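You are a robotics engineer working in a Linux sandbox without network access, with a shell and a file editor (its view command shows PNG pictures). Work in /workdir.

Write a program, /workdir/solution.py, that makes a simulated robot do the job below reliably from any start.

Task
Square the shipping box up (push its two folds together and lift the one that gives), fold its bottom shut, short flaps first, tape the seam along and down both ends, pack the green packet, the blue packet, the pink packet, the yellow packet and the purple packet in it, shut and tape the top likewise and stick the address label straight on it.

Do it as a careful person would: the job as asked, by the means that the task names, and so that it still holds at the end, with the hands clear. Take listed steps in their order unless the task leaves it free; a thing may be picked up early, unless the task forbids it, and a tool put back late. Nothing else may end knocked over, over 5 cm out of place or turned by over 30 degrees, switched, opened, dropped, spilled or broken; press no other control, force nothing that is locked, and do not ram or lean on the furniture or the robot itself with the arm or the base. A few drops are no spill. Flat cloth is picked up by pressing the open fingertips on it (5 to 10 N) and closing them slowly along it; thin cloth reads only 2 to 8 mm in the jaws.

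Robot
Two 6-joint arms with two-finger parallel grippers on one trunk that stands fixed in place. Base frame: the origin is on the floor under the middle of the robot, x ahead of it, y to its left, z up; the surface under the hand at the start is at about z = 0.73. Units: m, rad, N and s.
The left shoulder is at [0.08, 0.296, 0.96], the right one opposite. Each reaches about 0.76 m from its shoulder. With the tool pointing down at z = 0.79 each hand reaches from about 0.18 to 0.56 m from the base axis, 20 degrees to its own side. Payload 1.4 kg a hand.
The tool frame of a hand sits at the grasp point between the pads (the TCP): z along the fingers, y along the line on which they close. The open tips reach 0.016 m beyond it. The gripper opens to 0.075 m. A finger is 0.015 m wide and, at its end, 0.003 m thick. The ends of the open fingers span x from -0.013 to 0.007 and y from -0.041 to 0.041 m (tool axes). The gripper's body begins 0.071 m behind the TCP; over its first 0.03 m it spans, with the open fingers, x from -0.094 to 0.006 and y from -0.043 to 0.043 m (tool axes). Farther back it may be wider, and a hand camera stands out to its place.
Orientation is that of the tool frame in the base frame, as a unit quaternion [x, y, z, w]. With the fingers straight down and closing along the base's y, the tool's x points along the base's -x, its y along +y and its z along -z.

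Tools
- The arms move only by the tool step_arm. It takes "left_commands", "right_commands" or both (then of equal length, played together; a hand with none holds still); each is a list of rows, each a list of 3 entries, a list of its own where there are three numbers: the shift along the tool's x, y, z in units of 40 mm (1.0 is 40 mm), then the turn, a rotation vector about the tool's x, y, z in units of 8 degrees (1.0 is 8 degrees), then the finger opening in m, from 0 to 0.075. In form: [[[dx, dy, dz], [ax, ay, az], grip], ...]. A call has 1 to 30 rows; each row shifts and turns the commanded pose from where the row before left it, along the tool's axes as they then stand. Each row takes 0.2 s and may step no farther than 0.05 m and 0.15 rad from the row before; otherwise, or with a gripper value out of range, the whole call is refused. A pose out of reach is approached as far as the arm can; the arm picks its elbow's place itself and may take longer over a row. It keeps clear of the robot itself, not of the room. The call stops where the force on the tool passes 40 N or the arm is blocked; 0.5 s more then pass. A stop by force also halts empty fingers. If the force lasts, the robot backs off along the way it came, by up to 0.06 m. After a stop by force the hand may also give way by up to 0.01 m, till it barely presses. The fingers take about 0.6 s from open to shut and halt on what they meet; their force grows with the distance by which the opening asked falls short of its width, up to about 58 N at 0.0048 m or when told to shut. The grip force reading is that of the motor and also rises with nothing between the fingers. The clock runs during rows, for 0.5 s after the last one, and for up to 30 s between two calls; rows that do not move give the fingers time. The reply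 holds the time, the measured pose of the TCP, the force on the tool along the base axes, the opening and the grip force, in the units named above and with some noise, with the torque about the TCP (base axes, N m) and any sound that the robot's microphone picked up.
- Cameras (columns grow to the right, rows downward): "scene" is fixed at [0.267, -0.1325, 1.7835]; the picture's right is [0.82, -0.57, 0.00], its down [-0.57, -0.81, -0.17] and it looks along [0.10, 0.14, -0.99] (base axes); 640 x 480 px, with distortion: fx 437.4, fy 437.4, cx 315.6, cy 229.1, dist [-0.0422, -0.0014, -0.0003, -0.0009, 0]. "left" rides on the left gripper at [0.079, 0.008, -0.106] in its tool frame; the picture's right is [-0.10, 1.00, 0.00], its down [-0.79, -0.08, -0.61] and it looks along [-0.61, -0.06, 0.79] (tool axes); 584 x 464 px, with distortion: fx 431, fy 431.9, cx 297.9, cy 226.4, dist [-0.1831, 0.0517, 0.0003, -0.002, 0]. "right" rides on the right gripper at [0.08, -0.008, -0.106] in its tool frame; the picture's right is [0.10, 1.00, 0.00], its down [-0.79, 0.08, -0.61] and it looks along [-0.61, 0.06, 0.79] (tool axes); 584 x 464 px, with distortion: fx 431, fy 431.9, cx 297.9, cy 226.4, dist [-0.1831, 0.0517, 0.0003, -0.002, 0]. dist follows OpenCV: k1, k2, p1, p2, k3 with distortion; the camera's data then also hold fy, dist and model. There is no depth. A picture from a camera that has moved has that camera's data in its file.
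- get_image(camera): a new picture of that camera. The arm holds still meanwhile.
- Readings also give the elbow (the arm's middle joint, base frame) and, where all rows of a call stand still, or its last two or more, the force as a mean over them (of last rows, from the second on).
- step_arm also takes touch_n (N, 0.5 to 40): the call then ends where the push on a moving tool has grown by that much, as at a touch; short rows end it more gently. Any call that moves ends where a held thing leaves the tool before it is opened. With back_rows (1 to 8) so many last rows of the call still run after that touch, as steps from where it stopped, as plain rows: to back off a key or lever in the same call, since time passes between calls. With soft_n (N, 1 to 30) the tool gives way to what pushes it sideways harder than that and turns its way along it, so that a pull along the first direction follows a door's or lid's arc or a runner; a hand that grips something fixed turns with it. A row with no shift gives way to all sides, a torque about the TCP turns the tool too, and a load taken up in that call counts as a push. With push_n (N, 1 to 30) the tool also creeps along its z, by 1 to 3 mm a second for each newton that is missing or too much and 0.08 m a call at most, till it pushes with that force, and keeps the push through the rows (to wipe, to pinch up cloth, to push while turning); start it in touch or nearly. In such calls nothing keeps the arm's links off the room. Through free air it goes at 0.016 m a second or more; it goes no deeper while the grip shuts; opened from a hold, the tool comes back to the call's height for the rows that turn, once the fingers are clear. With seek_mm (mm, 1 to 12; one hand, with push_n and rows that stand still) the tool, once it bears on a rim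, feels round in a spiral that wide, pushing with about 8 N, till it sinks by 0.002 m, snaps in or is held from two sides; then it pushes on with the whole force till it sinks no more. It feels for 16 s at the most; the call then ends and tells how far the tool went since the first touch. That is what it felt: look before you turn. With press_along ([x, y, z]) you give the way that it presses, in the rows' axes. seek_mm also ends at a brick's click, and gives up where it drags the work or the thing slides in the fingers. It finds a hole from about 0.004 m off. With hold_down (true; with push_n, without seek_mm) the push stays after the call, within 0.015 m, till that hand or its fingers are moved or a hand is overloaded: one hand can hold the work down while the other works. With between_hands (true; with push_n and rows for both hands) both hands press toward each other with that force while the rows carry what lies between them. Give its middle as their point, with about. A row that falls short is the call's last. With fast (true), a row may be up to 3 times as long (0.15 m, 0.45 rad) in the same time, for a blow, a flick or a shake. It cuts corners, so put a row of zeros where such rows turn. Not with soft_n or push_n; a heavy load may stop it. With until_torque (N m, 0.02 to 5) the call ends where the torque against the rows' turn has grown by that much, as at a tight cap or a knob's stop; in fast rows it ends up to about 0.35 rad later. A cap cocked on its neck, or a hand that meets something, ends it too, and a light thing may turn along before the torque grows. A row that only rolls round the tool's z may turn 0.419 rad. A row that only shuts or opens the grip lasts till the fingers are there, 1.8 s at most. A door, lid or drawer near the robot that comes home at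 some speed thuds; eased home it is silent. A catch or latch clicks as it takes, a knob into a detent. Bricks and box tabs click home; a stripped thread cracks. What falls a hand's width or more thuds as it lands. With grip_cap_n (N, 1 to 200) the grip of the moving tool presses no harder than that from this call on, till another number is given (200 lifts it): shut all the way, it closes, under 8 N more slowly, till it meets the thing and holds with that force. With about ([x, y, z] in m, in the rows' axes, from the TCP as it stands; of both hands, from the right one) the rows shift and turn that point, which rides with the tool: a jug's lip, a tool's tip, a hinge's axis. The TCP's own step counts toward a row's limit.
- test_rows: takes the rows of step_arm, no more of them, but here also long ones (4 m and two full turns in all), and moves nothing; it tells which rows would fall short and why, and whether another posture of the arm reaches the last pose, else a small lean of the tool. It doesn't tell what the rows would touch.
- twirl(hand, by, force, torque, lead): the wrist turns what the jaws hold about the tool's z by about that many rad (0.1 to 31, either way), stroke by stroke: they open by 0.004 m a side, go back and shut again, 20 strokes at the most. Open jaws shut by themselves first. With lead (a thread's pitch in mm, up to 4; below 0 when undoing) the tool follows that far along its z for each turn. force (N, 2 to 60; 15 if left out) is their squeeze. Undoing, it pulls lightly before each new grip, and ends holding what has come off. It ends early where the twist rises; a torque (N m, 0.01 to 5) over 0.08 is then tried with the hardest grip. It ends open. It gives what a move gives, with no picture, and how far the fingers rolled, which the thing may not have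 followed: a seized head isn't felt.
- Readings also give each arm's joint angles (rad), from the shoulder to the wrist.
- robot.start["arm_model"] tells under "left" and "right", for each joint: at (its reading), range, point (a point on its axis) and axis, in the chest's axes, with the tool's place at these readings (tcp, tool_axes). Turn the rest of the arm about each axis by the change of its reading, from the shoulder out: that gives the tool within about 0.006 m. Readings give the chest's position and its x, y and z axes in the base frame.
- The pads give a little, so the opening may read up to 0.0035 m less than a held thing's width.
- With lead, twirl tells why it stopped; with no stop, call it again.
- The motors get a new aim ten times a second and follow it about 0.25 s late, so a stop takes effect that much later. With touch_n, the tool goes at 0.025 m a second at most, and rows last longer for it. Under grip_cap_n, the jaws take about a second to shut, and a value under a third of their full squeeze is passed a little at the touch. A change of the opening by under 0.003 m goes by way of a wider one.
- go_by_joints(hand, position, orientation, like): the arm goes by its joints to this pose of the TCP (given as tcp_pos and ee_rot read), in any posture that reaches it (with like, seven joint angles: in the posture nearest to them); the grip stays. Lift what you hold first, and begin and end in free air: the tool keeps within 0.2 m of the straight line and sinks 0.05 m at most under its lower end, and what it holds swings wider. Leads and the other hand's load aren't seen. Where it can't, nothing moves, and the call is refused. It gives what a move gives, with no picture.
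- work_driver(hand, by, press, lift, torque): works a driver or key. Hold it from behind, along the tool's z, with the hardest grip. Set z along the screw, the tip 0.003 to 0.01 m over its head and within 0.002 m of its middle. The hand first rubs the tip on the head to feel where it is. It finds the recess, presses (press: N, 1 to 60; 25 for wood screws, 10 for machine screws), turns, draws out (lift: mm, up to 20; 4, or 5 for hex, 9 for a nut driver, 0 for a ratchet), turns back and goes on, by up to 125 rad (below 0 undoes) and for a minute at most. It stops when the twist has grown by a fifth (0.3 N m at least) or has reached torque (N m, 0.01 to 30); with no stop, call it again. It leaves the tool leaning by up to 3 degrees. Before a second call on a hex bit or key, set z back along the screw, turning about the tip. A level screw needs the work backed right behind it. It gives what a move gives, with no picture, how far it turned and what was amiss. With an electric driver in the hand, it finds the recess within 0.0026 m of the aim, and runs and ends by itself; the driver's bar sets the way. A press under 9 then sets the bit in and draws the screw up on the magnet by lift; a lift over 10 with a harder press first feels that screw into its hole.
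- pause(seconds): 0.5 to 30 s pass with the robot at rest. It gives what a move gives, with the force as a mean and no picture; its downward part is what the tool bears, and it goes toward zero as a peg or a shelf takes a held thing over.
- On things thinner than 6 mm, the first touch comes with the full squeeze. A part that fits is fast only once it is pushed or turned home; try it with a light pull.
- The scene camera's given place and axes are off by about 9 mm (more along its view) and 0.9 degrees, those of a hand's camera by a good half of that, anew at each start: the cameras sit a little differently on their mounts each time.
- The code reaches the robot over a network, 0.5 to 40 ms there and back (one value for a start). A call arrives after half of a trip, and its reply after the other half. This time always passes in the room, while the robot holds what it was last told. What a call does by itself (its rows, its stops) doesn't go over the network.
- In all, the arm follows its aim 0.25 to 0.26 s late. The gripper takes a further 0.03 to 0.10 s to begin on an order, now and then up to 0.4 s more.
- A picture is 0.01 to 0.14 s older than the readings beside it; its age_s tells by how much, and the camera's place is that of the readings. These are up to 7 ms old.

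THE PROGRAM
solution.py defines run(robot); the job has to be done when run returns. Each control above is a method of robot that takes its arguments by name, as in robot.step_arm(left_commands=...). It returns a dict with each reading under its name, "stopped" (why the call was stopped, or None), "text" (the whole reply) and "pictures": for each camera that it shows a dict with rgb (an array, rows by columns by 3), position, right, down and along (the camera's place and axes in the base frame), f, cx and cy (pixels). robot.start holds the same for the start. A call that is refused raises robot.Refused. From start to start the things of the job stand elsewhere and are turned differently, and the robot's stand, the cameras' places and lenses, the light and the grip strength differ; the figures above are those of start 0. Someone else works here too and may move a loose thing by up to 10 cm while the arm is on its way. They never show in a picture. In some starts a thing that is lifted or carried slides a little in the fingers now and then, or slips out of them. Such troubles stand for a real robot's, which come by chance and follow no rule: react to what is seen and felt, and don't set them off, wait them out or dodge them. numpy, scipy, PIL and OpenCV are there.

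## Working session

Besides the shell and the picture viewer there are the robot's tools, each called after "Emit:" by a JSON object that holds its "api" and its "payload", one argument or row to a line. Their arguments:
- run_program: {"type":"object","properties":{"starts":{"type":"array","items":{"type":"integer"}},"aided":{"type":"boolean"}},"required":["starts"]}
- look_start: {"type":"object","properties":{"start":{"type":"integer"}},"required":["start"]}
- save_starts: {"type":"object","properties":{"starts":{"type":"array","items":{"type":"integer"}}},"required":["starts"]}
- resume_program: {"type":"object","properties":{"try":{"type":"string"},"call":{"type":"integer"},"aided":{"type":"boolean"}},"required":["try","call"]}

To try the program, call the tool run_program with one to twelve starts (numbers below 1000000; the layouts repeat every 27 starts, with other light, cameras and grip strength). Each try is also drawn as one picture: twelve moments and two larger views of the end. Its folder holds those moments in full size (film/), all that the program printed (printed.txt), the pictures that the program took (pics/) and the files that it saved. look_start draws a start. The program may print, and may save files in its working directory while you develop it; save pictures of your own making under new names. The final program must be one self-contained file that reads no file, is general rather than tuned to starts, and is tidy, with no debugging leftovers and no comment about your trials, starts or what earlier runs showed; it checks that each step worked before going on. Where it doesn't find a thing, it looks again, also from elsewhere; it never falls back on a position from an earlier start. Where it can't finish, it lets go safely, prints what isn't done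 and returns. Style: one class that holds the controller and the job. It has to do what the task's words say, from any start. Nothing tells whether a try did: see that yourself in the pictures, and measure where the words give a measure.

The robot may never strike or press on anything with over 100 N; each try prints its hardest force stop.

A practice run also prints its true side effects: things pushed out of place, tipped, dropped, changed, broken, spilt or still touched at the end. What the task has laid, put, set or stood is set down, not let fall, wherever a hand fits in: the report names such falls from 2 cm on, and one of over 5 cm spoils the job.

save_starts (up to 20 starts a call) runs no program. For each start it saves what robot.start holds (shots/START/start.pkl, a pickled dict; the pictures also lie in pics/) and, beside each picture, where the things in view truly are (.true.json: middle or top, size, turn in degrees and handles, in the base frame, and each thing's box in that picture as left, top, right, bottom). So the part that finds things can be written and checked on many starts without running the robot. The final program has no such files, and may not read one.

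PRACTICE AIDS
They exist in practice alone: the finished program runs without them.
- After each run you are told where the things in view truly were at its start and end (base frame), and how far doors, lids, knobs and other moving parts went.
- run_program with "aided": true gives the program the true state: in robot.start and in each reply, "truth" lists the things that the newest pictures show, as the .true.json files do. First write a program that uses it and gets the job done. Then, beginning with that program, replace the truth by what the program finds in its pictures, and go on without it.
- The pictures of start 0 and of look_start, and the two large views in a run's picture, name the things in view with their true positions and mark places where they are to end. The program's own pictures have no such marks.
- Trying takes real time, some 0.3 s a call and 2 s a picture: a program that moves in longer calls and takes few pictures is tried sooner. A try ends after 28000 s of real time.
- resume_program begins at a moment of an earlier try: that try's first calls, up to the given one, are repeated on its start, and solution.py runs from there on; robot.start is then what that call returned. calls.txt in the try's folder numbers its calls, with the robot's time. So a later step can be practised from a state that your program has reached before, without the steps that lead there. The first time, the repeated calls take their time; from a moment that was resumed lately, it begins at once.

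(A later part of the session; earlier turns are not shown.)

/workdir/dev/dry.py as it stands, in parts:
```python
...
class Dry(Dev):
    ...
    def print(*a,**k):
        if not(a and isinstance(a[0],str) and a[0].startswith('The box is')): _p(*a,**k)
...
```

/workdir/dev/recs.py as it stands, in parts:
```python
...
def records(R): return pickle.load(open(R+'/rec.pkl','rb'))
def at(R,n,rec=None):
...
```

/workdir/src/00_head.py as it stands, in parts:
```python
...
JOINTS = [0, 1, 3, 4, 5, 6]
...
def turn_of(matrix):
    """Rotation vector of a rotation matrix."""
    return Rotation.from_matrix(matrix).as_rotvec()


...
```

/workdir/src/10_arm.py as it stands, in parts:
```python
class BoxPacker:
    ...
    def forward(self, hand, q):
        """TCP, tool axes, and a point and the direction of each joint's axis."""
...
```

```bash
cd /workdir; cat > /tmp/t1.py <<'EOF'
exec(open('/workdir/dev/recs.py').read())
R='/workdir/runs/060_start109'; rec=records(R); d=at(R,272,rec)
for r in rec[262:325]:
    p=r['reply']
    if 'left_joint angles' in p:
        d.base=(np.array(p["chest axes"]).T, np.array(p["chest position"]))
        q=np.array(p['left_joint angles'])[JOINTS]; t,Rr,pts,_=d.forward('left',q)
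        print(r['n'],q[1:4],((t-p['left_tcp_pos'])*1000).round(0),np.degrees(turn_of(Rr@Rotation.from_quat(p['left_ee_rot']).as_matrix().T)).round(1),'elbow',((pts[2]-p['left_elbow'])*1000).round(0),p['left_moment'],p['left_ft_force'])
print(rec[270]['reply']['text'])
EOF
python3 /tmp/t1.py
```

```text
263 [-0.051  2.149  0.929] [0. 0. 0.] [ 0.1 -0.1  0.1] elbow [-2. -1.  1.] [-0.05, 0.01, -0.05] [-0.8, -0.2, -0.6]
264 [-0.077  1.981  1.119] [ 0.  0. -0.] [ 0.  -0.  -0.1] elbow [ 0.  2. -1.] [-0.02, -0.03, -0.02] [-0.4, 1.0, -2.8]
266 [-0.503  1.888  1.107] [ 0. -0.  0.] [0.  0.  0.1] elbow [2. 0. 1.] [-0.08, 0.04, 0.05] [2.4, -0.2, 1.6]
267 [-0.504  1.888  1.105] [ 0. -0. -0.] [-0.1 -0.1 -0. ] elbow [2. 0. 0.] [-0.08, 0.02, 0.01] [1.3, -0.5, 0.4]
269 [1.15  0.688 1.147] [-0.  0.  0.] [0.  0.1 0. ] elbow [-1.  0.  1.] [0.03, -0.1, 0.07] [-11.9, 2.8, -1.1]
271 [1.159 0.684 1.164] [-0. -0. -0.] [-0.  0. -0.] elbow [ 0.  0. -2.] [0.06, -0.08, 0.03] [-13.9, 2.8, -0.9]
273 [1.269 0.529 1.121] [-0.  0.  1.] [ 0.  -0.   0.1] elbow [2. 1. 1.] [0.18, 0.04, 0.09] [-16.0, 3.9, 7.2]
274 [1.295 0.578 1.127] [-0. -0. -0.] [ 0.1  0.1 -0.1] elbow [-1. -0.  1.] [0.08, 0.03, 0.02] [11.3, -2.8, -1.3]
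275 [1.279 0.578 1.115] [0. 1. 0.] [ 0.1 -0.   0.2] elbow [1. 2. 1.] [0.08, 0.05, -0.01] [8.9, -2.1, -1.7]
276 [1.225 0.562 1.173] [0. 1. 0.] [0.1 0.  0. ] elbow [1. 2. 0.] [0.06, -0.09, -0.05] [-21.9, 5.4, -2.9]
277 [1.25  0.592 1.173] [-0.  0. -0.] [ 0.1  0.1 -0. ] elbow [-0. -1.  0.] [0.05, 0.09, 0.02] [11.1, -2.3, -1.5]
278 [1.25  0.592 1.169] [-0.  0. -0.] [-0.  0. -0.] elbow [-0. -1.  0.] [0.02, 0.07, -0.01] [12.4, -2.6, -1.3]
279 [1.236 0.522 1.185] [ 0. -0.  0.] [ 0.1  0.  -0. ] elbow [ 2. -1. -2.] [-0.04, 0.04, -0.03] [1.5, -1.1, 2.6]
280 [-0.51   1.885  1.14 ] [-0. -1.  0.] [ 0. -0. -0.] elbow [-2.  1. -1.] [-0.05, 0.11, -0.08] [1.5, -0.5, 3.6]
281 [-0.511  1.885  1.119] [-0. -0.  0.] [-0.   0.1 -0.1] elbow [0. 0. 2.] [-0.08, 0.1, -0.09] [1.6, 0.3, 4.2]
283 [1.162 0.635 1.169] [0. 0. 1.] [-0.  -0.1  0.1] elbow [-1. -1.  1.] [-0.02, -0.07, 0.13] [-11.9, 3.0, -0.2]
285 [1.196 0.621 1.189] [ 0. -0. -0.] [ 0.1  0.  -0. ] elbow [-3.  1. -0.] [0.05, -0.08, 0.02] [-12.3, 2.9, -1.1]
287 [1.199 0.642 1.178] [ 0. -1.  1.] [-0.  -0.1 -0. ] elbow [-3. -1.  1.] [0.02, 0.04, 0.0] [10.2, -2.2, -0.7]
288 [1.18  0.55  1.201] [-0. -0. -0.] [0.  0.1 0.1] elbow [-0. -0.  1.] [-0.09, -0.51, 0.05] [-14.4, 3.3, -2.6]
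289 [-0.506  1.89   1.121] [ 0. -0.  0.] [-0.  0. -0.] elbow [-1.  1.  4.] [-0.08, 0.07, -0.06] [0.9, -0.2, 3.1]
290 [-0.508  1.887  1.114] [-0. -0.  0.] [-0.   0.1  0.1] elbow [-2.  0.  4.] [-0.05, 0.06, -0.09] [2.4, 1.2, 4.0]
292 [1.182 0.583 1.197] [ 0. -0.  0.] [-0.   0.  -0.2] elbow [2. 1. 1.] [0.01, -0.16, 0.07] [-8.3, 2.7, 1.8]
294 [1.201 0.6   1.208] [ 0.  0. -0.] [ 0. -0. -0.] elbow [-2. -1. -0.] [0.04, -0.06, 0.03] [-12.8, 2.4, -0.3]
296 [1.218 0.597 1.227] [-0. -0.  1.] [ 0.1  0.1 -0. ] elbow [ 2. -1. -1.] [0.0, 0.08, 0.04] [10.7, -2.0, -0.5]
297 [1.178 0.553 1.197] [-0. -0.  0.] [-0.   0.1 -0. ] elbow [-1.  2.  2.] [-0.19, -0.56, 0.03] [-21.1, 4.4, -3.8]
298 [1.176 0.56  1.189] [ 0. -0.  0.] [ 0.   0.1 -0. ] elbow [-0. -1.  1.] [0.02, 0.07, 0.06] [-0.6, 0.0, 1.6]
299 [1.176 0.567 1.189] [0. 0. 1.] [-0.  -0.1  0.1] elbow [ 2.  3. -3.] [0.02, 0.01, 0.04] [3.4, -1.0, 2.3]
300 [1.173 0.59  1.19 ] [-0.  0.  0.] [-0.1 -0.   0. ] elbow [-1. -1. -2.] [-0.02, -0.07, 0.02] [-12.4, 3.4, -0.7]
301 [1.171 0.581 1.19 ] [-0. -0.  0.] [-0.  0. -0.] elbow [-0. -1.  0.] [0.04, -0.01, -0.08] [-10.1, 2.6, -1.7]
302 [1.168 0.571 1.187] [-0. -0. -0.] [-0.  -0.1  0.1] elbow [ 0. -2. -0.] [-0.04, -0.03, -0.01] [-6.8, 1.4, -0.9]
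303 [-0.496  1.894  1.108] [-0. -0.  0.] [ 0.  -0.  -0.1] elbow [-0.  3. -1.] [-0.09, 0.12, -0.02] [2.8, 0.5, 4.3]
304 [-0.496  1.881  1.107] [0. 0. 1.] [0. 0. 0.] elbow [-0.  2. -1.] [-0.08, 0.1, -0.06] [2.7, -0.4, 3.7]
306 [1.164 0.639 1.164] [ 0. -0.  0.] [-0.   0.   0.1] elbow [-1. -1. -1.] [0.01, -0.05, 0.07] [-11.5, 2.9, 0.0]
308 [1.178 0.646 1.178] [ 0. -0.  0.] [0. 0. 0.] elbow [-0.  1.  2.] [0.05, -0.08, 0.06] [-12.8, 2.9, -0.5]
310 [1.182 0.661 1.185] [0. 0. 0.] [-0. -0.  0.] elbow [-2. -2.  2.] [0.05, 0.01, 0.0] [11.4, -2.3, -0.3]
311 [1.162 0.578 1.215] [0. 0. 0.] [ 0.  -0.1  0.1] elbow [1. 0. 2.] [-0.01, -0.28, 0.02] [-13.8, 2.4, -2.1]
312 [-0.504  1.881  1.126] [-0.  0.  0.] [0.1 0.  0. ] elbow [ 3.  1. -0.] [-0.02, 0.1, -0.06] [-0.6, -1.1, 3.4]
313 [-0.504  1.888  1.108] [1. 0. 0.] [ 0.  -0.  -0.1] elbow [ 3.  1. -0.] [-0.06, 0.07, -0.08] [1.5, -0.5, 3.5]
315 [1.187 0.578 1.197] [-0.  0. -0.] [-0.  0.  0.] elbow [ 2. -1.  1.] [0.07, -0.06, 0.12] [-11.8, 3.0, 1.6]
317 [1.203 0.59  1.196] [-0. -0. -0.] [-0.   0.1 -0.1] elbow [-1. -1. -0.] [0.01, -0.1, 0.04] [-13.5, 2.5, -0.4]
319 [1.23  0.688 1.098] [ 0. -1.  0.] [-0.2  0.  -0.1] elbow [-2. -1.  3.] [0.03, 0.04, 0.03] [1.0, 1.4, 3.4]
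320 [1.246 0.717 1.038] [1. 0. 1.] [-0.  -0.1  0.1] elbow [-0. -3.  0.] [-0.02, 0.05, 0.1] [0.8, 0.3, 1.7]
321 [1.257 0.693 1.033] [0. 0. 0.] [-0.1 -0.   0.1] elbow [-1.  1.  1.] [0.05, -0.08, 0.0] [-8.4, 1.6, 0.3]
322 [1.215 0.648 1.148] [0. 0. 0.] [ 0. -0.  0.] elbow [-0.  0.  0.] [-0.01, -0.05, 0.03] [-6.5, 1.5, -1.8]
323 [-0.492  1.885  1.098] [0. 0. 0.] [-0.   0.1 -0. ] elbow [ 1. -2.  0.] [-0.04, 0.11, -0.05] [2.2, 0.5, 4.5]
324 [-0.497  1.892  1.098] [0. 0. 0.] [-0.1  0.1 -0. ] elbow [ 2. -1. -0.] [-0.04, 0.09, -0.07] [2.1, 0.1, 4.4]
clock: 701.4
left_tcp_pos: [0.5689, 0.2113, 0.8142]
left_ee_rot: [0.48, 0.874, -0.006, 0.072]
left_ft_force: [-13.9, 2.8, -0.9]
left_mean force: [-13.72, 3.11, -0.28]
left_moment: [0.06, -0.08, 0.03]
left_finger_gap: 0.0717
left_finger_force: 0.0
left_joint angles: [0.216, 1.159, 0.0, 0.684, 1.164, 1.518, -0.785]
left_elbow: [0.3157, 0.2435, 1.0674]
right_tcp_pos: [0.2683, -0.4001, 1.0719]
right_ee_rot: [0.214, 0.925, -0.072, 0.306]
right_ft_force: [1.8, 0.8, 1.3]
right_mean force: [1.43, 0.65, 1.43]
right_moment: [-0.01, -0.03, -0.02]
right_finger_gap: 0.0
right_finger_force: 37.1
right_joint angles: [-0.442, -0.508, 0.0, 1.909, 1.101, 1.581, 0.009]
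right_elbow: [-0.0373, -0.2557, 1.187]
chest position: [0.0001, -0.0, 0.9601]
chest axes: [[1.0, 0.0, 0.0], [0.0, 1.0, 0.0], [0.0, 0.0, 1.0]]
stops so far: 3
```

```bash
cd /workdir; ls runs/060_start109/ | grep -v '^v0' | head -30; ls runs/060_start109/pics | tail -30; sed -n 265,275p runs/060_start109/calls.txt
```

```text
calls.txt
ck_00.pkl
ck_01.pkl
ck_02.pkl
ck_03.pkl
ck_04.pkl
ck_05.pkl
ck_06.pkl
ck_07.pkl
ck_end.pkl
film
film.png
log.txt
pics
printed.txt
rec.pkl
solution.py
335_scene.json
335_scene.png
337_scene.json
337_scene.png
339_left.json
339_left.png
344_scene.json
344_scene.png
346_scene.json
346_scene.png
348_left.json
348_left.png
355_scene.json
355_scene.png
359_scene.json
359_scene.png
360_scene.json
360_scene.png
361_scene.json
361_scene.png
364_left.json
364_left.png
366_scene.json
366_scene.png
368_left.json
368_left.png
378_scene.json
378_scene.png
380_scene.json
380_scene.png
265 678.1 s get_image
266 682.1 s step_arm
267 685.6 s step_arm
268 685.6 s get_image
269 700.3 s step_arm
270 700.3 s get_image
271 701.4 s pause
272 701.4 s get_image
273 704.0 s step_arm
274 704.9 s step_arm
275 706.6 s step_arm
```

```bash
cd /workdir; wc -l src/*; cat src/00_head* src/10_arm* src/20_move*
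```

```text
   191 src/00_head.py
   116 src/10_arm.py
   150 src/20_move.py
   235 src/25_room.py
   192 src/30_calib.py
   144 src/35_see.py
    61 src/40_box.py
   159 src/42_find.py
   126 src/45_square.py
   136 src/50_turn.py
   115 src/55_flaps.py
   144 src/60_gun.py
   147 src/65_tape.py
   202 src/70_pack.py
    83 src/75_label.py
    61 src/80_job.py
  2262 total
"""Square up, tape, pack, close and label a shipping box with two soft six-joint arms."""
from collections import namedtuple
from contextlib import contextmanager, suppress
from functools import lru_cache, partial

import cv2
import numpy as np
from scipy.spatial.distance import cdist
from scipy.spatial.transform import Rotation

HANDS = ("left", "right")
SIDE = {"left": 1.0, "right": -1.0}
OTHER = {"left": "right", "right": "left"}
JOINTS = [0, 1, 3, 4, 5, 6]
X, Y, Z = np.eye(3)
CORNERS = np.array([(u, v, w) for u in (-1, 1) for v in (-1, 1) for w in (-1, 1)], float)
OPEN = 0.075
TABLE = 0.73
ARM_ROOT, SHOULDER = np.array([0.06, 0.3, 0.0]), 0.02  # the left arm's upright axis from the chest; the shoulder from it
LINKS = np.array([[0.0, 0.0, 0.264], [-0.06, 0.0, 0.245], [0.0, 0.0, 0.074]])  # of an arm that points straight up
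WRIST_TO_TCP = np.array([0.044, 0.0, 0.1662])
FINGER = np.array([(0.012, -0.0045, 0.02), (0.012, 0.0105, 0.02), (-0.02, -0.0045, 0.02), (0.012, 0.0245, -0.06),
                   (-0.07, -0.0045, -0.07), (0.012, -0.0045, -0.07), (-0.07, 0.0525, -0.07)])  # a hull round a shut finger
STIFFNESS = np.array([80.0, 80.0, 80.0, 10.0, 10.0, 10.0])  # N m per rad
MOST_STRAIN = 0.465  # rad by which the aim may be turned beyond the hand
MOST_LAG = (0.032, 0.0044)  # how far the aim may stay beyond the hand before the arm counts as blocked, and how much more per N
FRICTION = np.array([0.005, 0.012, 0.0125, 0.009, 0.008, 0.007])  # rad by which a joint trails its aim

# Postures (joint readings, the same for both arms): out of the way, and a tour that shows every joint's offset.
PARK = np.array([-0.45, -0.5, 1.9, 1.1, 1.57, 0.0])
TOUR = np.array([[0.0, -0.5, 1.9, 1.2, 1.5, -1.7], [0.7, -0.1, 2.4, 0.1, 2.2, -1.7], [0.9, 0.7, 1.2, 1.1, 2.3, -1.8],
                 [0.7, 0.7, 1.1, 0.9, 1.4, -1.3], [-0.1, 0.7, 1.4, 1.2, 0.8, -0.1], [0.4, 0.0, 2.3, 0.0, 0.8, 1.8],
                 [-0.1, 0.5, 1.4, 1.4, 0.8, 1.8], [0.9, 0.5, 1.1, 1.3, 1.8, 1.6], [0.3, 0.0, 1.7, 1.3, 1.5, 0.3]])

# A waypoint: the TCP, the tool's axes, the opening (None keeps it) and the force (and torque) to push with.
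Way = namedtuple("Way", "place rot opening push", defaults=(None, (0.0, 0.0, 0.0)))

# The outcome of a search: how roomy the best route is, the route, its joint readings and its parameters.
Choice = namedtuple("Choice", "score route path values")

# The outcome of a look: whether the thing was recognised, how well, what share of it is in sight, and its pose.
Sighting = namedtuple("Sighting", "sure merit seen pose")

# The box. Its axes run along the seam, from the front wall to the back wall, and from the bottom to the top.
# Walls are in the order left, right, front, back; flaps[0] are the bottom's angles (0 open, 90 shut), flaps[1] the top's.
Box = namedtuple("Box", "centre rot skew flaps")
LENGTH, WIDTH, CARD, FLAP = 0.24, 0.17, 0.0035, 0.086
END = LENGTH / 2 + CARD
SHORT, LONG = (0, 1), (2, 3)
HALF_HEIGHT = np.array([0.047, 0.047, 0.0505, 0.0505])
REACH = (0.066, 0.066, 0.071, 0.071)  # how far from its crease a flap is pushed
SPRUNG = 50  # the angle to which long flaps spring back
OVERFOLD = 144  # the angle at which the short flaps are held, so that they spring back to shut
SPREAD = 0.055  # the opening with which one hand holds both long flaps
CREASE = ([0, 16, 60, 100, 150], [0, 1.9, 2.1, 1.7, 1.1])  # a flap's angle, and its moment in N m per m of crease
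SQUEEZE = 7.0  # with which both hands hold the box to roll it
ROLLING, LIFTS = np.r_[0, 0, np.linspace(0, 1, 7), 1, 1], np.r_[0, 0, [0.03] * 7, 0, 0]  # the stages of a roll
FLOOR = TABLE + 2 * CARD

PACKETS = {"green": (0.08, 0.05, 0.032), "blue": (0.082, 0.052, 0.03), "pink": (0.068, 0.044, 0.024),
           "yellow": (0.075, 0.046, 0.028), "purple": (0.074, 0.05, 0.024)}
# The short flaps stay shut only if they are bent far down inside, so the packets lie in two layers across the box's middle.
# A slot is a place along the seam, across it and above the floor, and a turn from the seam.
SLOTS = {"green": (0.0, 0.008, 0.0, 0), "blue": (0.0, -0.055, 0.0, 0), "pink": (0.0, 0.002, 0.0, 0),
         "yellow": (0.0, 0.041, 0.032, 90), "purple": (0.0, -0.041, 0.03, 90)}
# The hand can't set packets down at the long walls, so it pushes them there by opening its fingers beside them.
# The fingertips' steps are given as a place across the seam, a height and an opening.
SHOVES = {"green": ((-0.03, 0.05, 0.0), (-0.03, 0.017, 0.0), (-0.015, 0.017, 0.03), (-0.008, 0.017, OPEN), (-0.008, 0.05, 0.06)),
          "blue": ((0.004, 0.05, 0.0), (0.004, 0.017, 0.0), (0.002, 0.017, 0.03), (0.0, 0.017, 0.06), (0.0, 0.05, 0.05))}
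NAMES = {name: name + " packet" for name in PACKETS} | {"box": "box", "gun": "tape gun", "label": "label"}
BITE = 0.014  # how far below a packet's top the fingertips go

LABEL = np.array([0.114, 0.076])
PINCH = 0.015  # how much of the label's end the fingers take

# The tape gun lying on its side: x to its nose, z up, from the middle of its outline.
ROLLER, ROLLER_RADIUS = np.array([0.139, -0.051, 0.0]), 0.012
ROLL, ROLL_RADIUS = np.array([0.035, 0.008, 0.0]), 0.054
HANDLE = np.array([-0.055, -0.0175, -0.019])  # where the fingertips go
RIM, RIM_RADIUS = np.array([0.0345, 0.01, 0.024]), 0.056  # the upper edge of the roll
FOOT = np.linspace([-0.0265, -0.027, -0.024], [-0.0265, -0.019, -0.024], 5)  # the front edge of the handle's foot
LEANS = {False: (15, 45), True: (-15, 30)}  # with which the hand clears the roll, in a forward grasp and a backward one
BACKWARD_LEAN = 8.0
TAILS = (0.055, 0.047)  # how far the bottom's tape and the top's go down the end walls
WALL_PRESS, TOP_PRESS = 4.7, 6.0  # enough to stick the tape, too little to twist the gun in the jaws
HOLD_PRESS = 13.5  # with which the right hand holds the box meanwhile
LAST_TILT, CUT_TILT = -52.0, -28.0  # on the far wall the blade stands clear at the first and bites at the second
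GUN_MASS, GUN_BALANCE, GUN_HEIGHT = 0.47, np.array([-0.01, -0.005, 0.0]), 0.029

# The palest colours that count fully, as the logarithms of red and of blue over green, against the table's grey.
HUES = {"green": (-0.24, -0.19), "blue": (-0.15, 0.13), "pink": (0.16, 0.057), "yellow": (0.05, -0.36), "purple": (0.06, 0.11),
        "box": (0.11, -0.19), "gun": (0.5, -0.075)}
CELL = 0.003  # of a plan: a picture as it falls on a level plane, rows along x and columns along y
PLAN_X, PLAN_Y = np.arange(0.05, 0.95, CELL), np.arange(-0.45, 0.85, CELL)

# Solid things are blocks: a centre, axes and half sizes. A loose thing has them in its own frame, whose origin
# is so high, and is known by the outline of its coloured parts.
UPRIGHT = np.eye(3)
FIXED = [(np.array([0.5, 0.0, TABLE - 0.5]), UPRIGHT, np.array([2.0, 2.0, 0.5])),
         (np.array([0.055, 0.0, 0.85]), UPRIGHT, np.array([0.115, 0.41, 0.04])),
         (np.array([-0.02, 0.0, 1.3]), UPRIGHT, np.array([0.04, 0.04, 0.45])),
         *((ARM_ROOT * [1, side, 1] + Z * 0.94, UPRIGHT, np.array([0.042, 0.042, 0.06])) for side in (1, -1))]
HEIGHTS = {name: TABLE + size[2] / 2 for name, size in PACKETS.items()} | {"gun": TABLE + GUN_HEIGHT, "label": TABLE + 0.075}
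SOLIDS = {name: [(np.zeros(3), UPRIGHT, np.array(size) / 2)] for name, size in PACKETS.items()} | {
    "label": [((0.026, 0.0, -0.0375), UPRIGHT, (0.059, 0.06, 0.0375)), ((-0.028, 0.0, -0.013), UPRIGHT, (0.029, 0.038, 0.015))],
    "gun": [((-0.093, -0.017, 0.0), UPRIGHT, (0.062, 0.012, 0.016)), (ROLL, UPRIGHT, (ROLL_RADIUS, ROLL_RADIUS, GUN_HEIGHT)),
            ((0.115, -0.03, 0.0), UPRIGHT, (0.038, 0.033, GUN_HEIGHT))]}
OUTLINES = SOLIDS | {
    "label": [(np.zeros(3), UPRIGHT, (*LABEL / 2, 0.0003))],
    "gun": [((-0.09, -0.0175, 0.0), UPRIGHT, (0.063, 0.009, 0.015))] + [
        (ROLL + Z * (GUN_HEIGHT - 0.002), Rotation.from_euler("z", yaw, degrees=True).as_matrix(), (0.0365, 0.0065, 0.001))
        for yaw in range(0, 180, 20)]}
BERTH = 0.016  # the room that moving parts want around them
TRIES = 7  # of each step of the job


class Setback(Exception):
    """A step can't be done as things stand."""


class Halted(Setback):
    """The robot has ended a move early without touching anything."""


def unit(v):
    v = np.asarray(v, float)
    return v / np.sqrt(v @ v)


def turn(vector):
    """Rotation matrix of a rotation vector."""
    return cv2.Rodrigues(np.asarray(vector, float))[0]


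def spun(axis, angles):
    """Rotation matrices about the x, y or z axis (0, 1, 2)."""
    out, i, k = np.zeros(np.shape(angles) + (3, 3)), (axis + 1) % 3, (axis + 2) % 3
    cos, sin = np.cos(angles), np.sin(angles)
    out[..., axis, axis], out[..., i, i], out[..., k, k], out[..., k, i], out[..., i, k] = 1, cos, cos, sin, -sin
    return out


def about(axis, degrees):
    return turn(unit(axis) * np.radians(degrees))


def turn_of(matrix):
    """Rotation vector of a rotation matrix."""
    return Rotation.from_matrix(matrix).as_rotvec()


def axes(z, y):
    """Tool axes with the fingers along z, closing as nearly as possible along y."""
    z = unit(z)
    y = unit(y - z * np.dot(y, z))
    return np.array([cross(y, z), y, z]).T


def leaning(forward, leftward, spin=0.0):
    """Tool axes with the fingers down, leaning toward +x and +y and spun about the vertical by so many degrees."""
    return axes([np.tan(np.radians(forward)), np.tan(np.radians(leftward)), -1], about(Z, spin) @ Y)


def heading(v):
    return np.degrees(np.arctan2(v[1], v[0]))


def touch(point, rot, opening=None, push=(0.0, 0.0, 0.0)):
    """The waypoint that brings the fingertips to a point."""
    return Way(point - rot[:, 2] * 0.015, rot, opening, np.array(push, float))


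def skew(v):
    out = np.zeros(v.shape[:-1] + (3, 3))
    out[..., 2, 1], out[..., 0, 2], out[..., 1, 0] = v[..., 0], v[..., 1], v[..., 2]
    return out - np.swapaxes(out, -1, -2)


def cross(a, b):
    return a[..., [1, 2, 0]] * b[..., [2, 0, 1]] - a[..., [2, 0, 1]] * b[..., [1, 2, 0]]


def stack(blocks):
    return tuple(np.array(part) for part in zip(*blocks))


def placed(blocks, centre, rot):
    """Blocks that are given in a thing's own frame, in the base frame."""
    return [(centre + rot @ middle, rot @ own, np.array(half)) for middle, own, half in blocks]


class BoxPacker:
    """Controller and job. Poses are true poses in a frame level with the table; joints are as the motors read them."""

    def __init__(self, robot):
        self.robot = robot
        self.state = robot.start
        self.base = (np.array(self.state["chest axes"]).T, np.array(self.state["chest position"]))
        self.low, self.high = np.array(self.state["arm_model"]["left"]["range"])[JOINTS].T
        self.low[2] = 0.46  # short of the straight elbow
        self.offset = {hand: np.zeros(6) for hand in HANDS}
        self.aim = {hand: self.joints(hand) for hand in HANDS}
        self.goal = dict(self.aim)
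        self.lead = {hand: np.zeros(6) for hand in HANDS}
        self.push = {hand: np.zeros(6) for hand in HANDS}
        self.grip = dict.fromkeys(HANDS, OPEN)
        self.adrift = set()  # arms whose aim is known only roughly
        self.sounds = []
        self.holding = dict.fromkeys(HANDS)  # the name of what a hand carries, its mass and centre, and balls on it
        self.load = dict.fromkeys(HANDS)
        self.cargo = {hand: np.zeros((0, 5)) for hand in HANDS}
        self.way_back = self.gun_hold = self.gun_home = None
        self.hold_down = None  # the waypoint at which the right hand keeps the long flaps shut
        self.veer = 0.0  # by how much the gun turns from the seam toward its far end, to stay in reach
        self.fixed = list(FIXED)
        self.edge = self.rim = None  # how near to the robot and how far to its right the table is known to go
        self.box, self.maybe = None, []  # the state in which the box is expected, and others in which it may be
        self.springy = False  # whether only a hand keeps the long flaps shut
        self.things, self.packed, self.lost = {}, {}, set()  # poses on the table and in the box, and names without one
        self.alarms = 0  # how many times in a row things have seemed to be moved
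        self.random = np.random.default_rng(0)
        self.roominess = np.zeros(20)  # at the waypoints of the routes last rated; the tightest is looked at first
        self.mount, self.lens, self.grey = {}, {}, {}
        for name, picture in self.state["pictures"].items():
            place = np.array(picture["position"])
            rot = Rotation.from_matrix(np.column_stack([picture[k] for k in ("right", "down", "along")])).as_matrix()
            if name in HANDS:
                tcp, tool = self.forward(name, self.joints(name))[:2]
                place, rot = tool.T @ (place - tcp), tool.T @ rot
            self.mount[name] = (place, rot)
            self.lens[name] = (np.array([[picture["f"], 0, picture["cx"]], [0, picture["fy"], picture["cy"]], [0, 0, 1]]),
                               np.array(picture["dist"], float))

    # ---------------------------------------------------------------- kinematics (for one posture or a stack)

    def forward(self, hand, q):
        """TCP, tool axes, and a point and the direction of each joint's axis."""
        side, (chest, origin) = SIDE[hand], self.base
        plane = chest @ spun(2, -side * q[..., 0])
        links = plane[..., None, :, :] @ spun(1, np.cumsum(q[..., 1:4], -1))
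        tool = links[..., 2, :, :] @ spun(0, side * (np.pi / 2 - q[..., 4])) @ spun(2, -side * q[..., 5])
        points, spins = np.zeros(q.shape + (3,)), np.empty(q.shape + (3,))
        points[..., 0, :] = origin + chest @ (ARM_ROOT * [1, side, 1])
        points[..., 1, :] = plane[..., 0] * SHOULDER
        points[..., 2:5, :] = (links @ LINKS[:, :, None])[..., 0]
        points = np.cumsum(points, -2)
        spins[..., 0, :], spins[..., 1:4, :] = -side * chest[:, 2], plane[..., None, :, 1]
        spins[..., 4, :], spins[..., 5, :] = -side * links[..., 2, :, 0], -side * tool[..., 2]
        return points[..., 5, :] + tool @ WRIST_TO_TCP, tool, points, spins

    def sag(self, hand, q):
        """How far the links lie from the motors' readings under their own weight and the load."""
        tcp, rot, points, spins = self.forward(hand, q)
        mass, centre = self.load[hand] or (0.0, np.zeros(3))
        masses = np.array([0.0, 1.3, 0.9, 0.45, 0.35, 0.75 + mass])
        last = tcp + rot @ (0.75 * np.array([-0.035, 0, -0.095]) + mass * centre) / masses[5]
        centres = np.concatenate([(points[..., :5, :] + points[..., 1:, :]) / 2, last[..., None, :]], -2)
        beyond = np.triu(np.ones((6, 6))) * masses
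        lever = beyond @ centres - beyond.sum(1)[:, None] * points
        torque = 9.81 * (spins[..., 1] * lever[..., 0] - spins[..., 0] * lever[..., 1]) * [0, 1, 1, 1, 1, 1]
        return np.radians(torque * [0, 0.04, 0.04, 0.25, 0.25, 0.25] + 0.15 * np.tanh(torque / 0.05))

    def true_joints(self, hand, q):
        return q + self.offset[hand] + self.sag(hand, q)

    def pose_at(self, hand, q):
        return self.forward(hand, self.true_joints(hand, q))[:2]

    def joints(self, hand):
        return np.array(self.state[hand + "_joint angles"])[JOINTS]

    def pose(self, hand):
        """Where the hand truly is."""
        return self.pose_at(hand, self.joints(hand))

    def target(self, hand):
        """Where the hand was last sent."""
        return self.pose_at(hand, self.goal[hand])

    def inverse(self, hand, place, rot, least_bend=-np.inf):
        """Elbow-up joint readings for a pose; they leave their range the more, the farther it is out of reach."""
        side, (chest, origin) = SIDE[hand], self.base
        wrist = (place - rot @ WRIST_TO_TCP - origin) @ chest - ARM_ROOT * [1, side, 1]
        yaw = np.arctan2(wrist[..., 1], wrist[..., 0])
        tool = spun(2, -yaw) @ chest.T @ rot
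        pitch = np.arctan2(-tool[..., 2, 2], tool[..., 0, 2]) + np.pi / 2
        out = np.hypot(wrist[..., 0], wrist[..., 1]) - SHOULDER - LINKS[2, 2] * np.sin(pitch)
        up = wrist[..., 2] - LINKS[2, 2] * np.cos(pitch)
        upper, fore = np.linalg.norm(LINKS[:2], axis=1)
        stretch = (out ** 2 + up ** 2 - upper ** 2 - fore ** 2) / (2 * upper * fore)
        bend = np.maximum(np.arccos(np.clip(stretch, -1, 1)) - np.maximum(stretch - 1, 0), least_bend)
        shoulder = np.arctan2(out, up) - np.arctan2(fore * np.sin(bend), upper + fore * np.cos(bend))
        elbow = bend - np.arctan2(LINKS[1, 0], LINKS[1, 2])
        q = np.stack([-side * yaw, shoulder, elbow, pitch - shoulder - elbow, np.arccos(np.clip(-side * tool[..., 1, 2], -1, 1)),
                      -side * np.arctan2(tool[..., 1, 0], tool[..., 1, 1])], -1)
        return q - self.offset[hand] - self.sag(hand, q)

    def slack(self, q):
        """How far the joints are from the nearest end of their range."""
        return np.minimum(q - self.low, self.high - q).min()

    def posture(self, hand, place, rot):
        """Joint readings for a pose, or for one close to it if it is just out of reach."""
        q = np.clip(self.inverse(hand, place, rot, 0.26 + self.offset[hand][2]), self.low + 0.03, self.high - 0.03)
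        self.check(self.rows_between(self.pose_at(hand, q), (place, rot), 0.06) < 1, "a pose is out of the %s arm's reach" % hand)
        return q

    # ---------------------------------------------------------------- motion

    def wrench_map(self, hand, q):
        """Joint torques per force and torque at the TCP, and the wrench that bears the hand's load."""
        tcp, rot, points, spins = self.forward(hand, q + self.offset[hand])
        mass, centre = self.load[hand] or (0.0, np.zeros(3))
        weight = 9.81 * mass * Z
        return np.hstack([cross(spins, tcp - points), spins]), np.r_[weight, cross(rot @ centre, weight)]

    def effort(self, hand, arm=np.zeros(3)):
        """The force with which the hand pushes, so far from the TCP, from how far its joints trail their aim."""
        q = self.joints(hand)
        jac, load = self.wrench_map(hand, q)
        torque = STIFFNESS * (self.aim[hand] - q - 0.7 * self.lead[hand]) - jac @ load
        trust = 1 / (STIFFNESS * FRICTION)
        return np.linalg.lstsq((jac[:, :3] + jac[:, 3:] @ skew(arm)) * trust[:, None], torque * trust, rcond=None)[0]

    def bear_down(self, hand, way, force):
        """The waypoint with the fingertips pressing down with a force, or with as much of it as the arm can keep up."""
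        jac = self.wrench_map(hand, self.inverse(hand, *way[:2]))[0][:, :3]
        push = -Z * min(force, 0.08 / np.linalg.norm(jac.T @ (jac[:, 2] / STIFFNESS)))
        return way._replace(push=np.r_[push, cross(way.rot[:, 2] * 0.015, push)])

    def send(self, tracks, **options):
        """Play tracks (hand -> a row each of joints, opening and push)."""
        count = max(len(track) for track in tracks.values())
        for first in range(0, count, 30):
            commands = {}
            for hand, track in tracks.items():
                place, rot = self.forward(hand, self.aim[hand])[:2]
                rows = []
                for i in range(first, min(count, first + 30)):
                    q, self.grip[hand], self.push[hand] = track[min(i, len(track) - 1)]
                    self.lead[hand] = np.clip(self.lead[hand] + 4 * (q - self.goal[hand]), -FRICTION, FRICTION)
                    jac, load = self.wrench_map(hand, q)
                    strain = self.lead[hand] + jac @ (self.push[hand] + load) / STIFFNESS
                    strain *= min(1.0, MOST_STRAIN / (np.linalg.norm(jac[:, 3:].T @ strain) + 1e-9))
                    if i == min(count, first + 30) - 1:
                        most = MOST_LAG[0] + MOST_LAG[1] * np.linalg.norm(self.push[hand][:3])
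                        strain *= min(1.0, most / (np.linalg.norm(jac[:, :3].T @ strain) + 1e-9))
                    aim = np.clip(q + strain, self.low + 0.02, self.high - 0.02)
                    while True:
                        new_place, new_rot = self.forward(hand, aim)[:2]
                        shift, twist = rot.T @ (new_place - place), turn_of(rot.T @ new_rot)
                        if np.linalg.norm(shift) < 0.049 and np.linalg.norm(twist) < 0.148:
                            break
                        aim = aim + 0.15 * (self.aim[hand] - aim)
                    self.goal[hand], self.aim[hand] = q, aim
                    rows.append([(shift / 0.04).tolist(), (np.degrees(twist) / 8).tolist(), float(self.grip[hand])])
                    place, rot = new_place, new_rot
                commands[hand + "_commands"] = rows
            self.state = self.robot.step_arm(**commands, **options)
            self.sounds += (self.state.get("heard") or "").replace(",", " ").split()
            self.heed_stop(tracks)

    def heed_stop(self, moved):
        """A stop takes the strain off both arms. An arm that only sags under its load may be taken for blocked."""
        stop = self.state["stopped"]
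        if not stop and "out of reach" not in self.state["text"]:
            return
        near = all(np.linalg.norm(self.pose(hand)[0] - self.target(hand)[0]) < 0.04 for hand in moved)
        for hand in HANDS if stop else moved:
            jac, load = self.wrench_map(hand, self.joints(hand))
            self.goal[hand], self.aim[hand] = self.joints(hand), self.joints(hand) + jac @ load / STIFFNESS
            self.lead[hand], self.push[hand] = np.zeros(6), np.zeros(6)
            self.adrift.add(hand)
        raise Setback(stop) if stop and not ("blocked" in stop and near) else Halted(stop or "a pose is out of reach")

    def resync(self):
        """After a stop the robot's aim is known only roughly. Set it anew, and take up the hold on the flaps again."""
        for hand in sorted(self.adrift):
            place, rot = self.forward(hand, self.aim[hand])[:2]
            back = np.array(self.state["chest axes"]).T @ self.base[0].T
            place = self.state["chest position"] + back @ (place - self.base[1])
            with suppress(self.robot.Refused):
                self.state = self.robot.go_by_joints(hand=hand, position=place.tolist(),
                                                     orientation=Rotation.from_matrix(back @ rot).as_quat().tolist(),
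                                                     like=self.state[hand + "_joint angles"])
                if not self.state["stopped"]:
                    self.adrift.discard(hand)
        if self.hold_down and not self.push["right"].any():
            self.move(0.06, right=self.hold_down)

    @staticmethod
    def rows_between(a, b, speed):
        """How many rows it takes from one pose to another."""
        return max(np.linalg.norm(b[0] - a[0]) / min(0.042, speed * 0.2),
                   np.linalg.norm(turn_of(a[1].T @ b[1])) / min(0.13, speed * 0.8 + 0.03))

    def swing(self, speed=0.2, **paths):
        """Go through joint readings, or lists of them, on straight lines in joint space."""
        self.resync()
        tracks = {}
        for hand, path in paths.items():
            here, rows = self.goal[hand], []
            for there in np.reshape(path, (-1, 6)):
                shares = np.linspace(0, 1, 13)
                poses = [self.forward(hand, here + (there - here) * share) for share in shares]
                clock = np.cumsum([0] + [self.rows_between(a, b, speed) + 1e-6 for a, b in zip(poses, poses[1:])])
                rows += [here + (there - here) * np.interp(t, clock, shares) for t in np.linspace(0, clock[-1], int(clock[-1]) + 2)[1:]]
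                rows.append(there)
                here = there
            tracks[hand] = [(q, self.grip[hand], np.zeros(6)) for q in rows[:-1]]
        self.send(tracks)

    def move(self, speed=0.1, wait=0, options=None, **routes):
        """Move one hand or both on straight lines through a waypoint or a list of them."""
        routes = {hand: route if isinstance(route, list) else [route] for hand, route in routes.items()}
        here = {hand: Way(*self.target(hand), self.grip[hand], self.push[hand]) for hand in routes}
        tracks = {hand: [] for hand in routes}
        for k in range(max(len(route) for route in routes.values())):
            there, count = {}, 1
            for hand, route in routes.items():
                way = Way(*route[min(k, len(route) - 1)])
                there[hand] = way._replace(opening=here[hand].opening if way.opening is None else way.opening,
                                           push=np.r_[way.push, np.zeros(3)][:6])
                count = max(count, self.rows_between(here[hand], way, speed),
                            np.linalg.norm((there[hand].push - here[hand].push)[:3]) / (1 + 10 * speed))
            for hand in routes:
                a, b = here[hand], there[hand]
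                twist = turn_of(a.rot.T @ b.rot)
                tracks[hand] += [(self.posture(hand, a.place + (b.place - a.place) * share, a.rot @ turn(twist * share)),
                                  b.opening, a.push + (b.push - a.push) * share)
                                 for share in np.linspace(0, 1, int(np.ceil(count)) + 1)[1:]]
            here = there
        self.send({hand: track + track[-1:] * wait for hand, track in tracks.items()}, **(options or {}))

    def fingers(self, wait=3, options=None, **openings):
        self.send({hand: [(self.goal[hand], opening, self.push[hand])] * wait for hand, opening in openings.items()},
                  **(options or {}))

    def move_both(self, speed, steps):
        self.move(speed, **{hand: [step[hand] for step in steps] for hand in HANDS})

    def back_off(self, hand):
        """Let a hand stop pushing and draw back a little: along its fingers, if it can, and upward."""
        place, rot = self.target(hand)
        shifts = [shift for shift in (Z * 0.015 - rot[:, 2] * 0.022, Z * 0.02) if self.slack(self.inverse(hand, place + shift, rot)) > 0.03]
        self.move(0.07, **{hand: [Way(place + shift, rot) for shift in [0 * Z] + shifts[:1]]})

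    def free_hands(self):
        return HANDS[:1] if self.hold_down else HANDS

    def tips(self, hand):
        place, rot = self.pose(hand)
        return place + rot[:, 2] * 0.015

    def let_go(self, hand):
        """Note that a hand carries nothing any more."""
        self.holding[hand], self.load[hand], self.cargo[hand] = None, None, np.zeros((0, 5))
```

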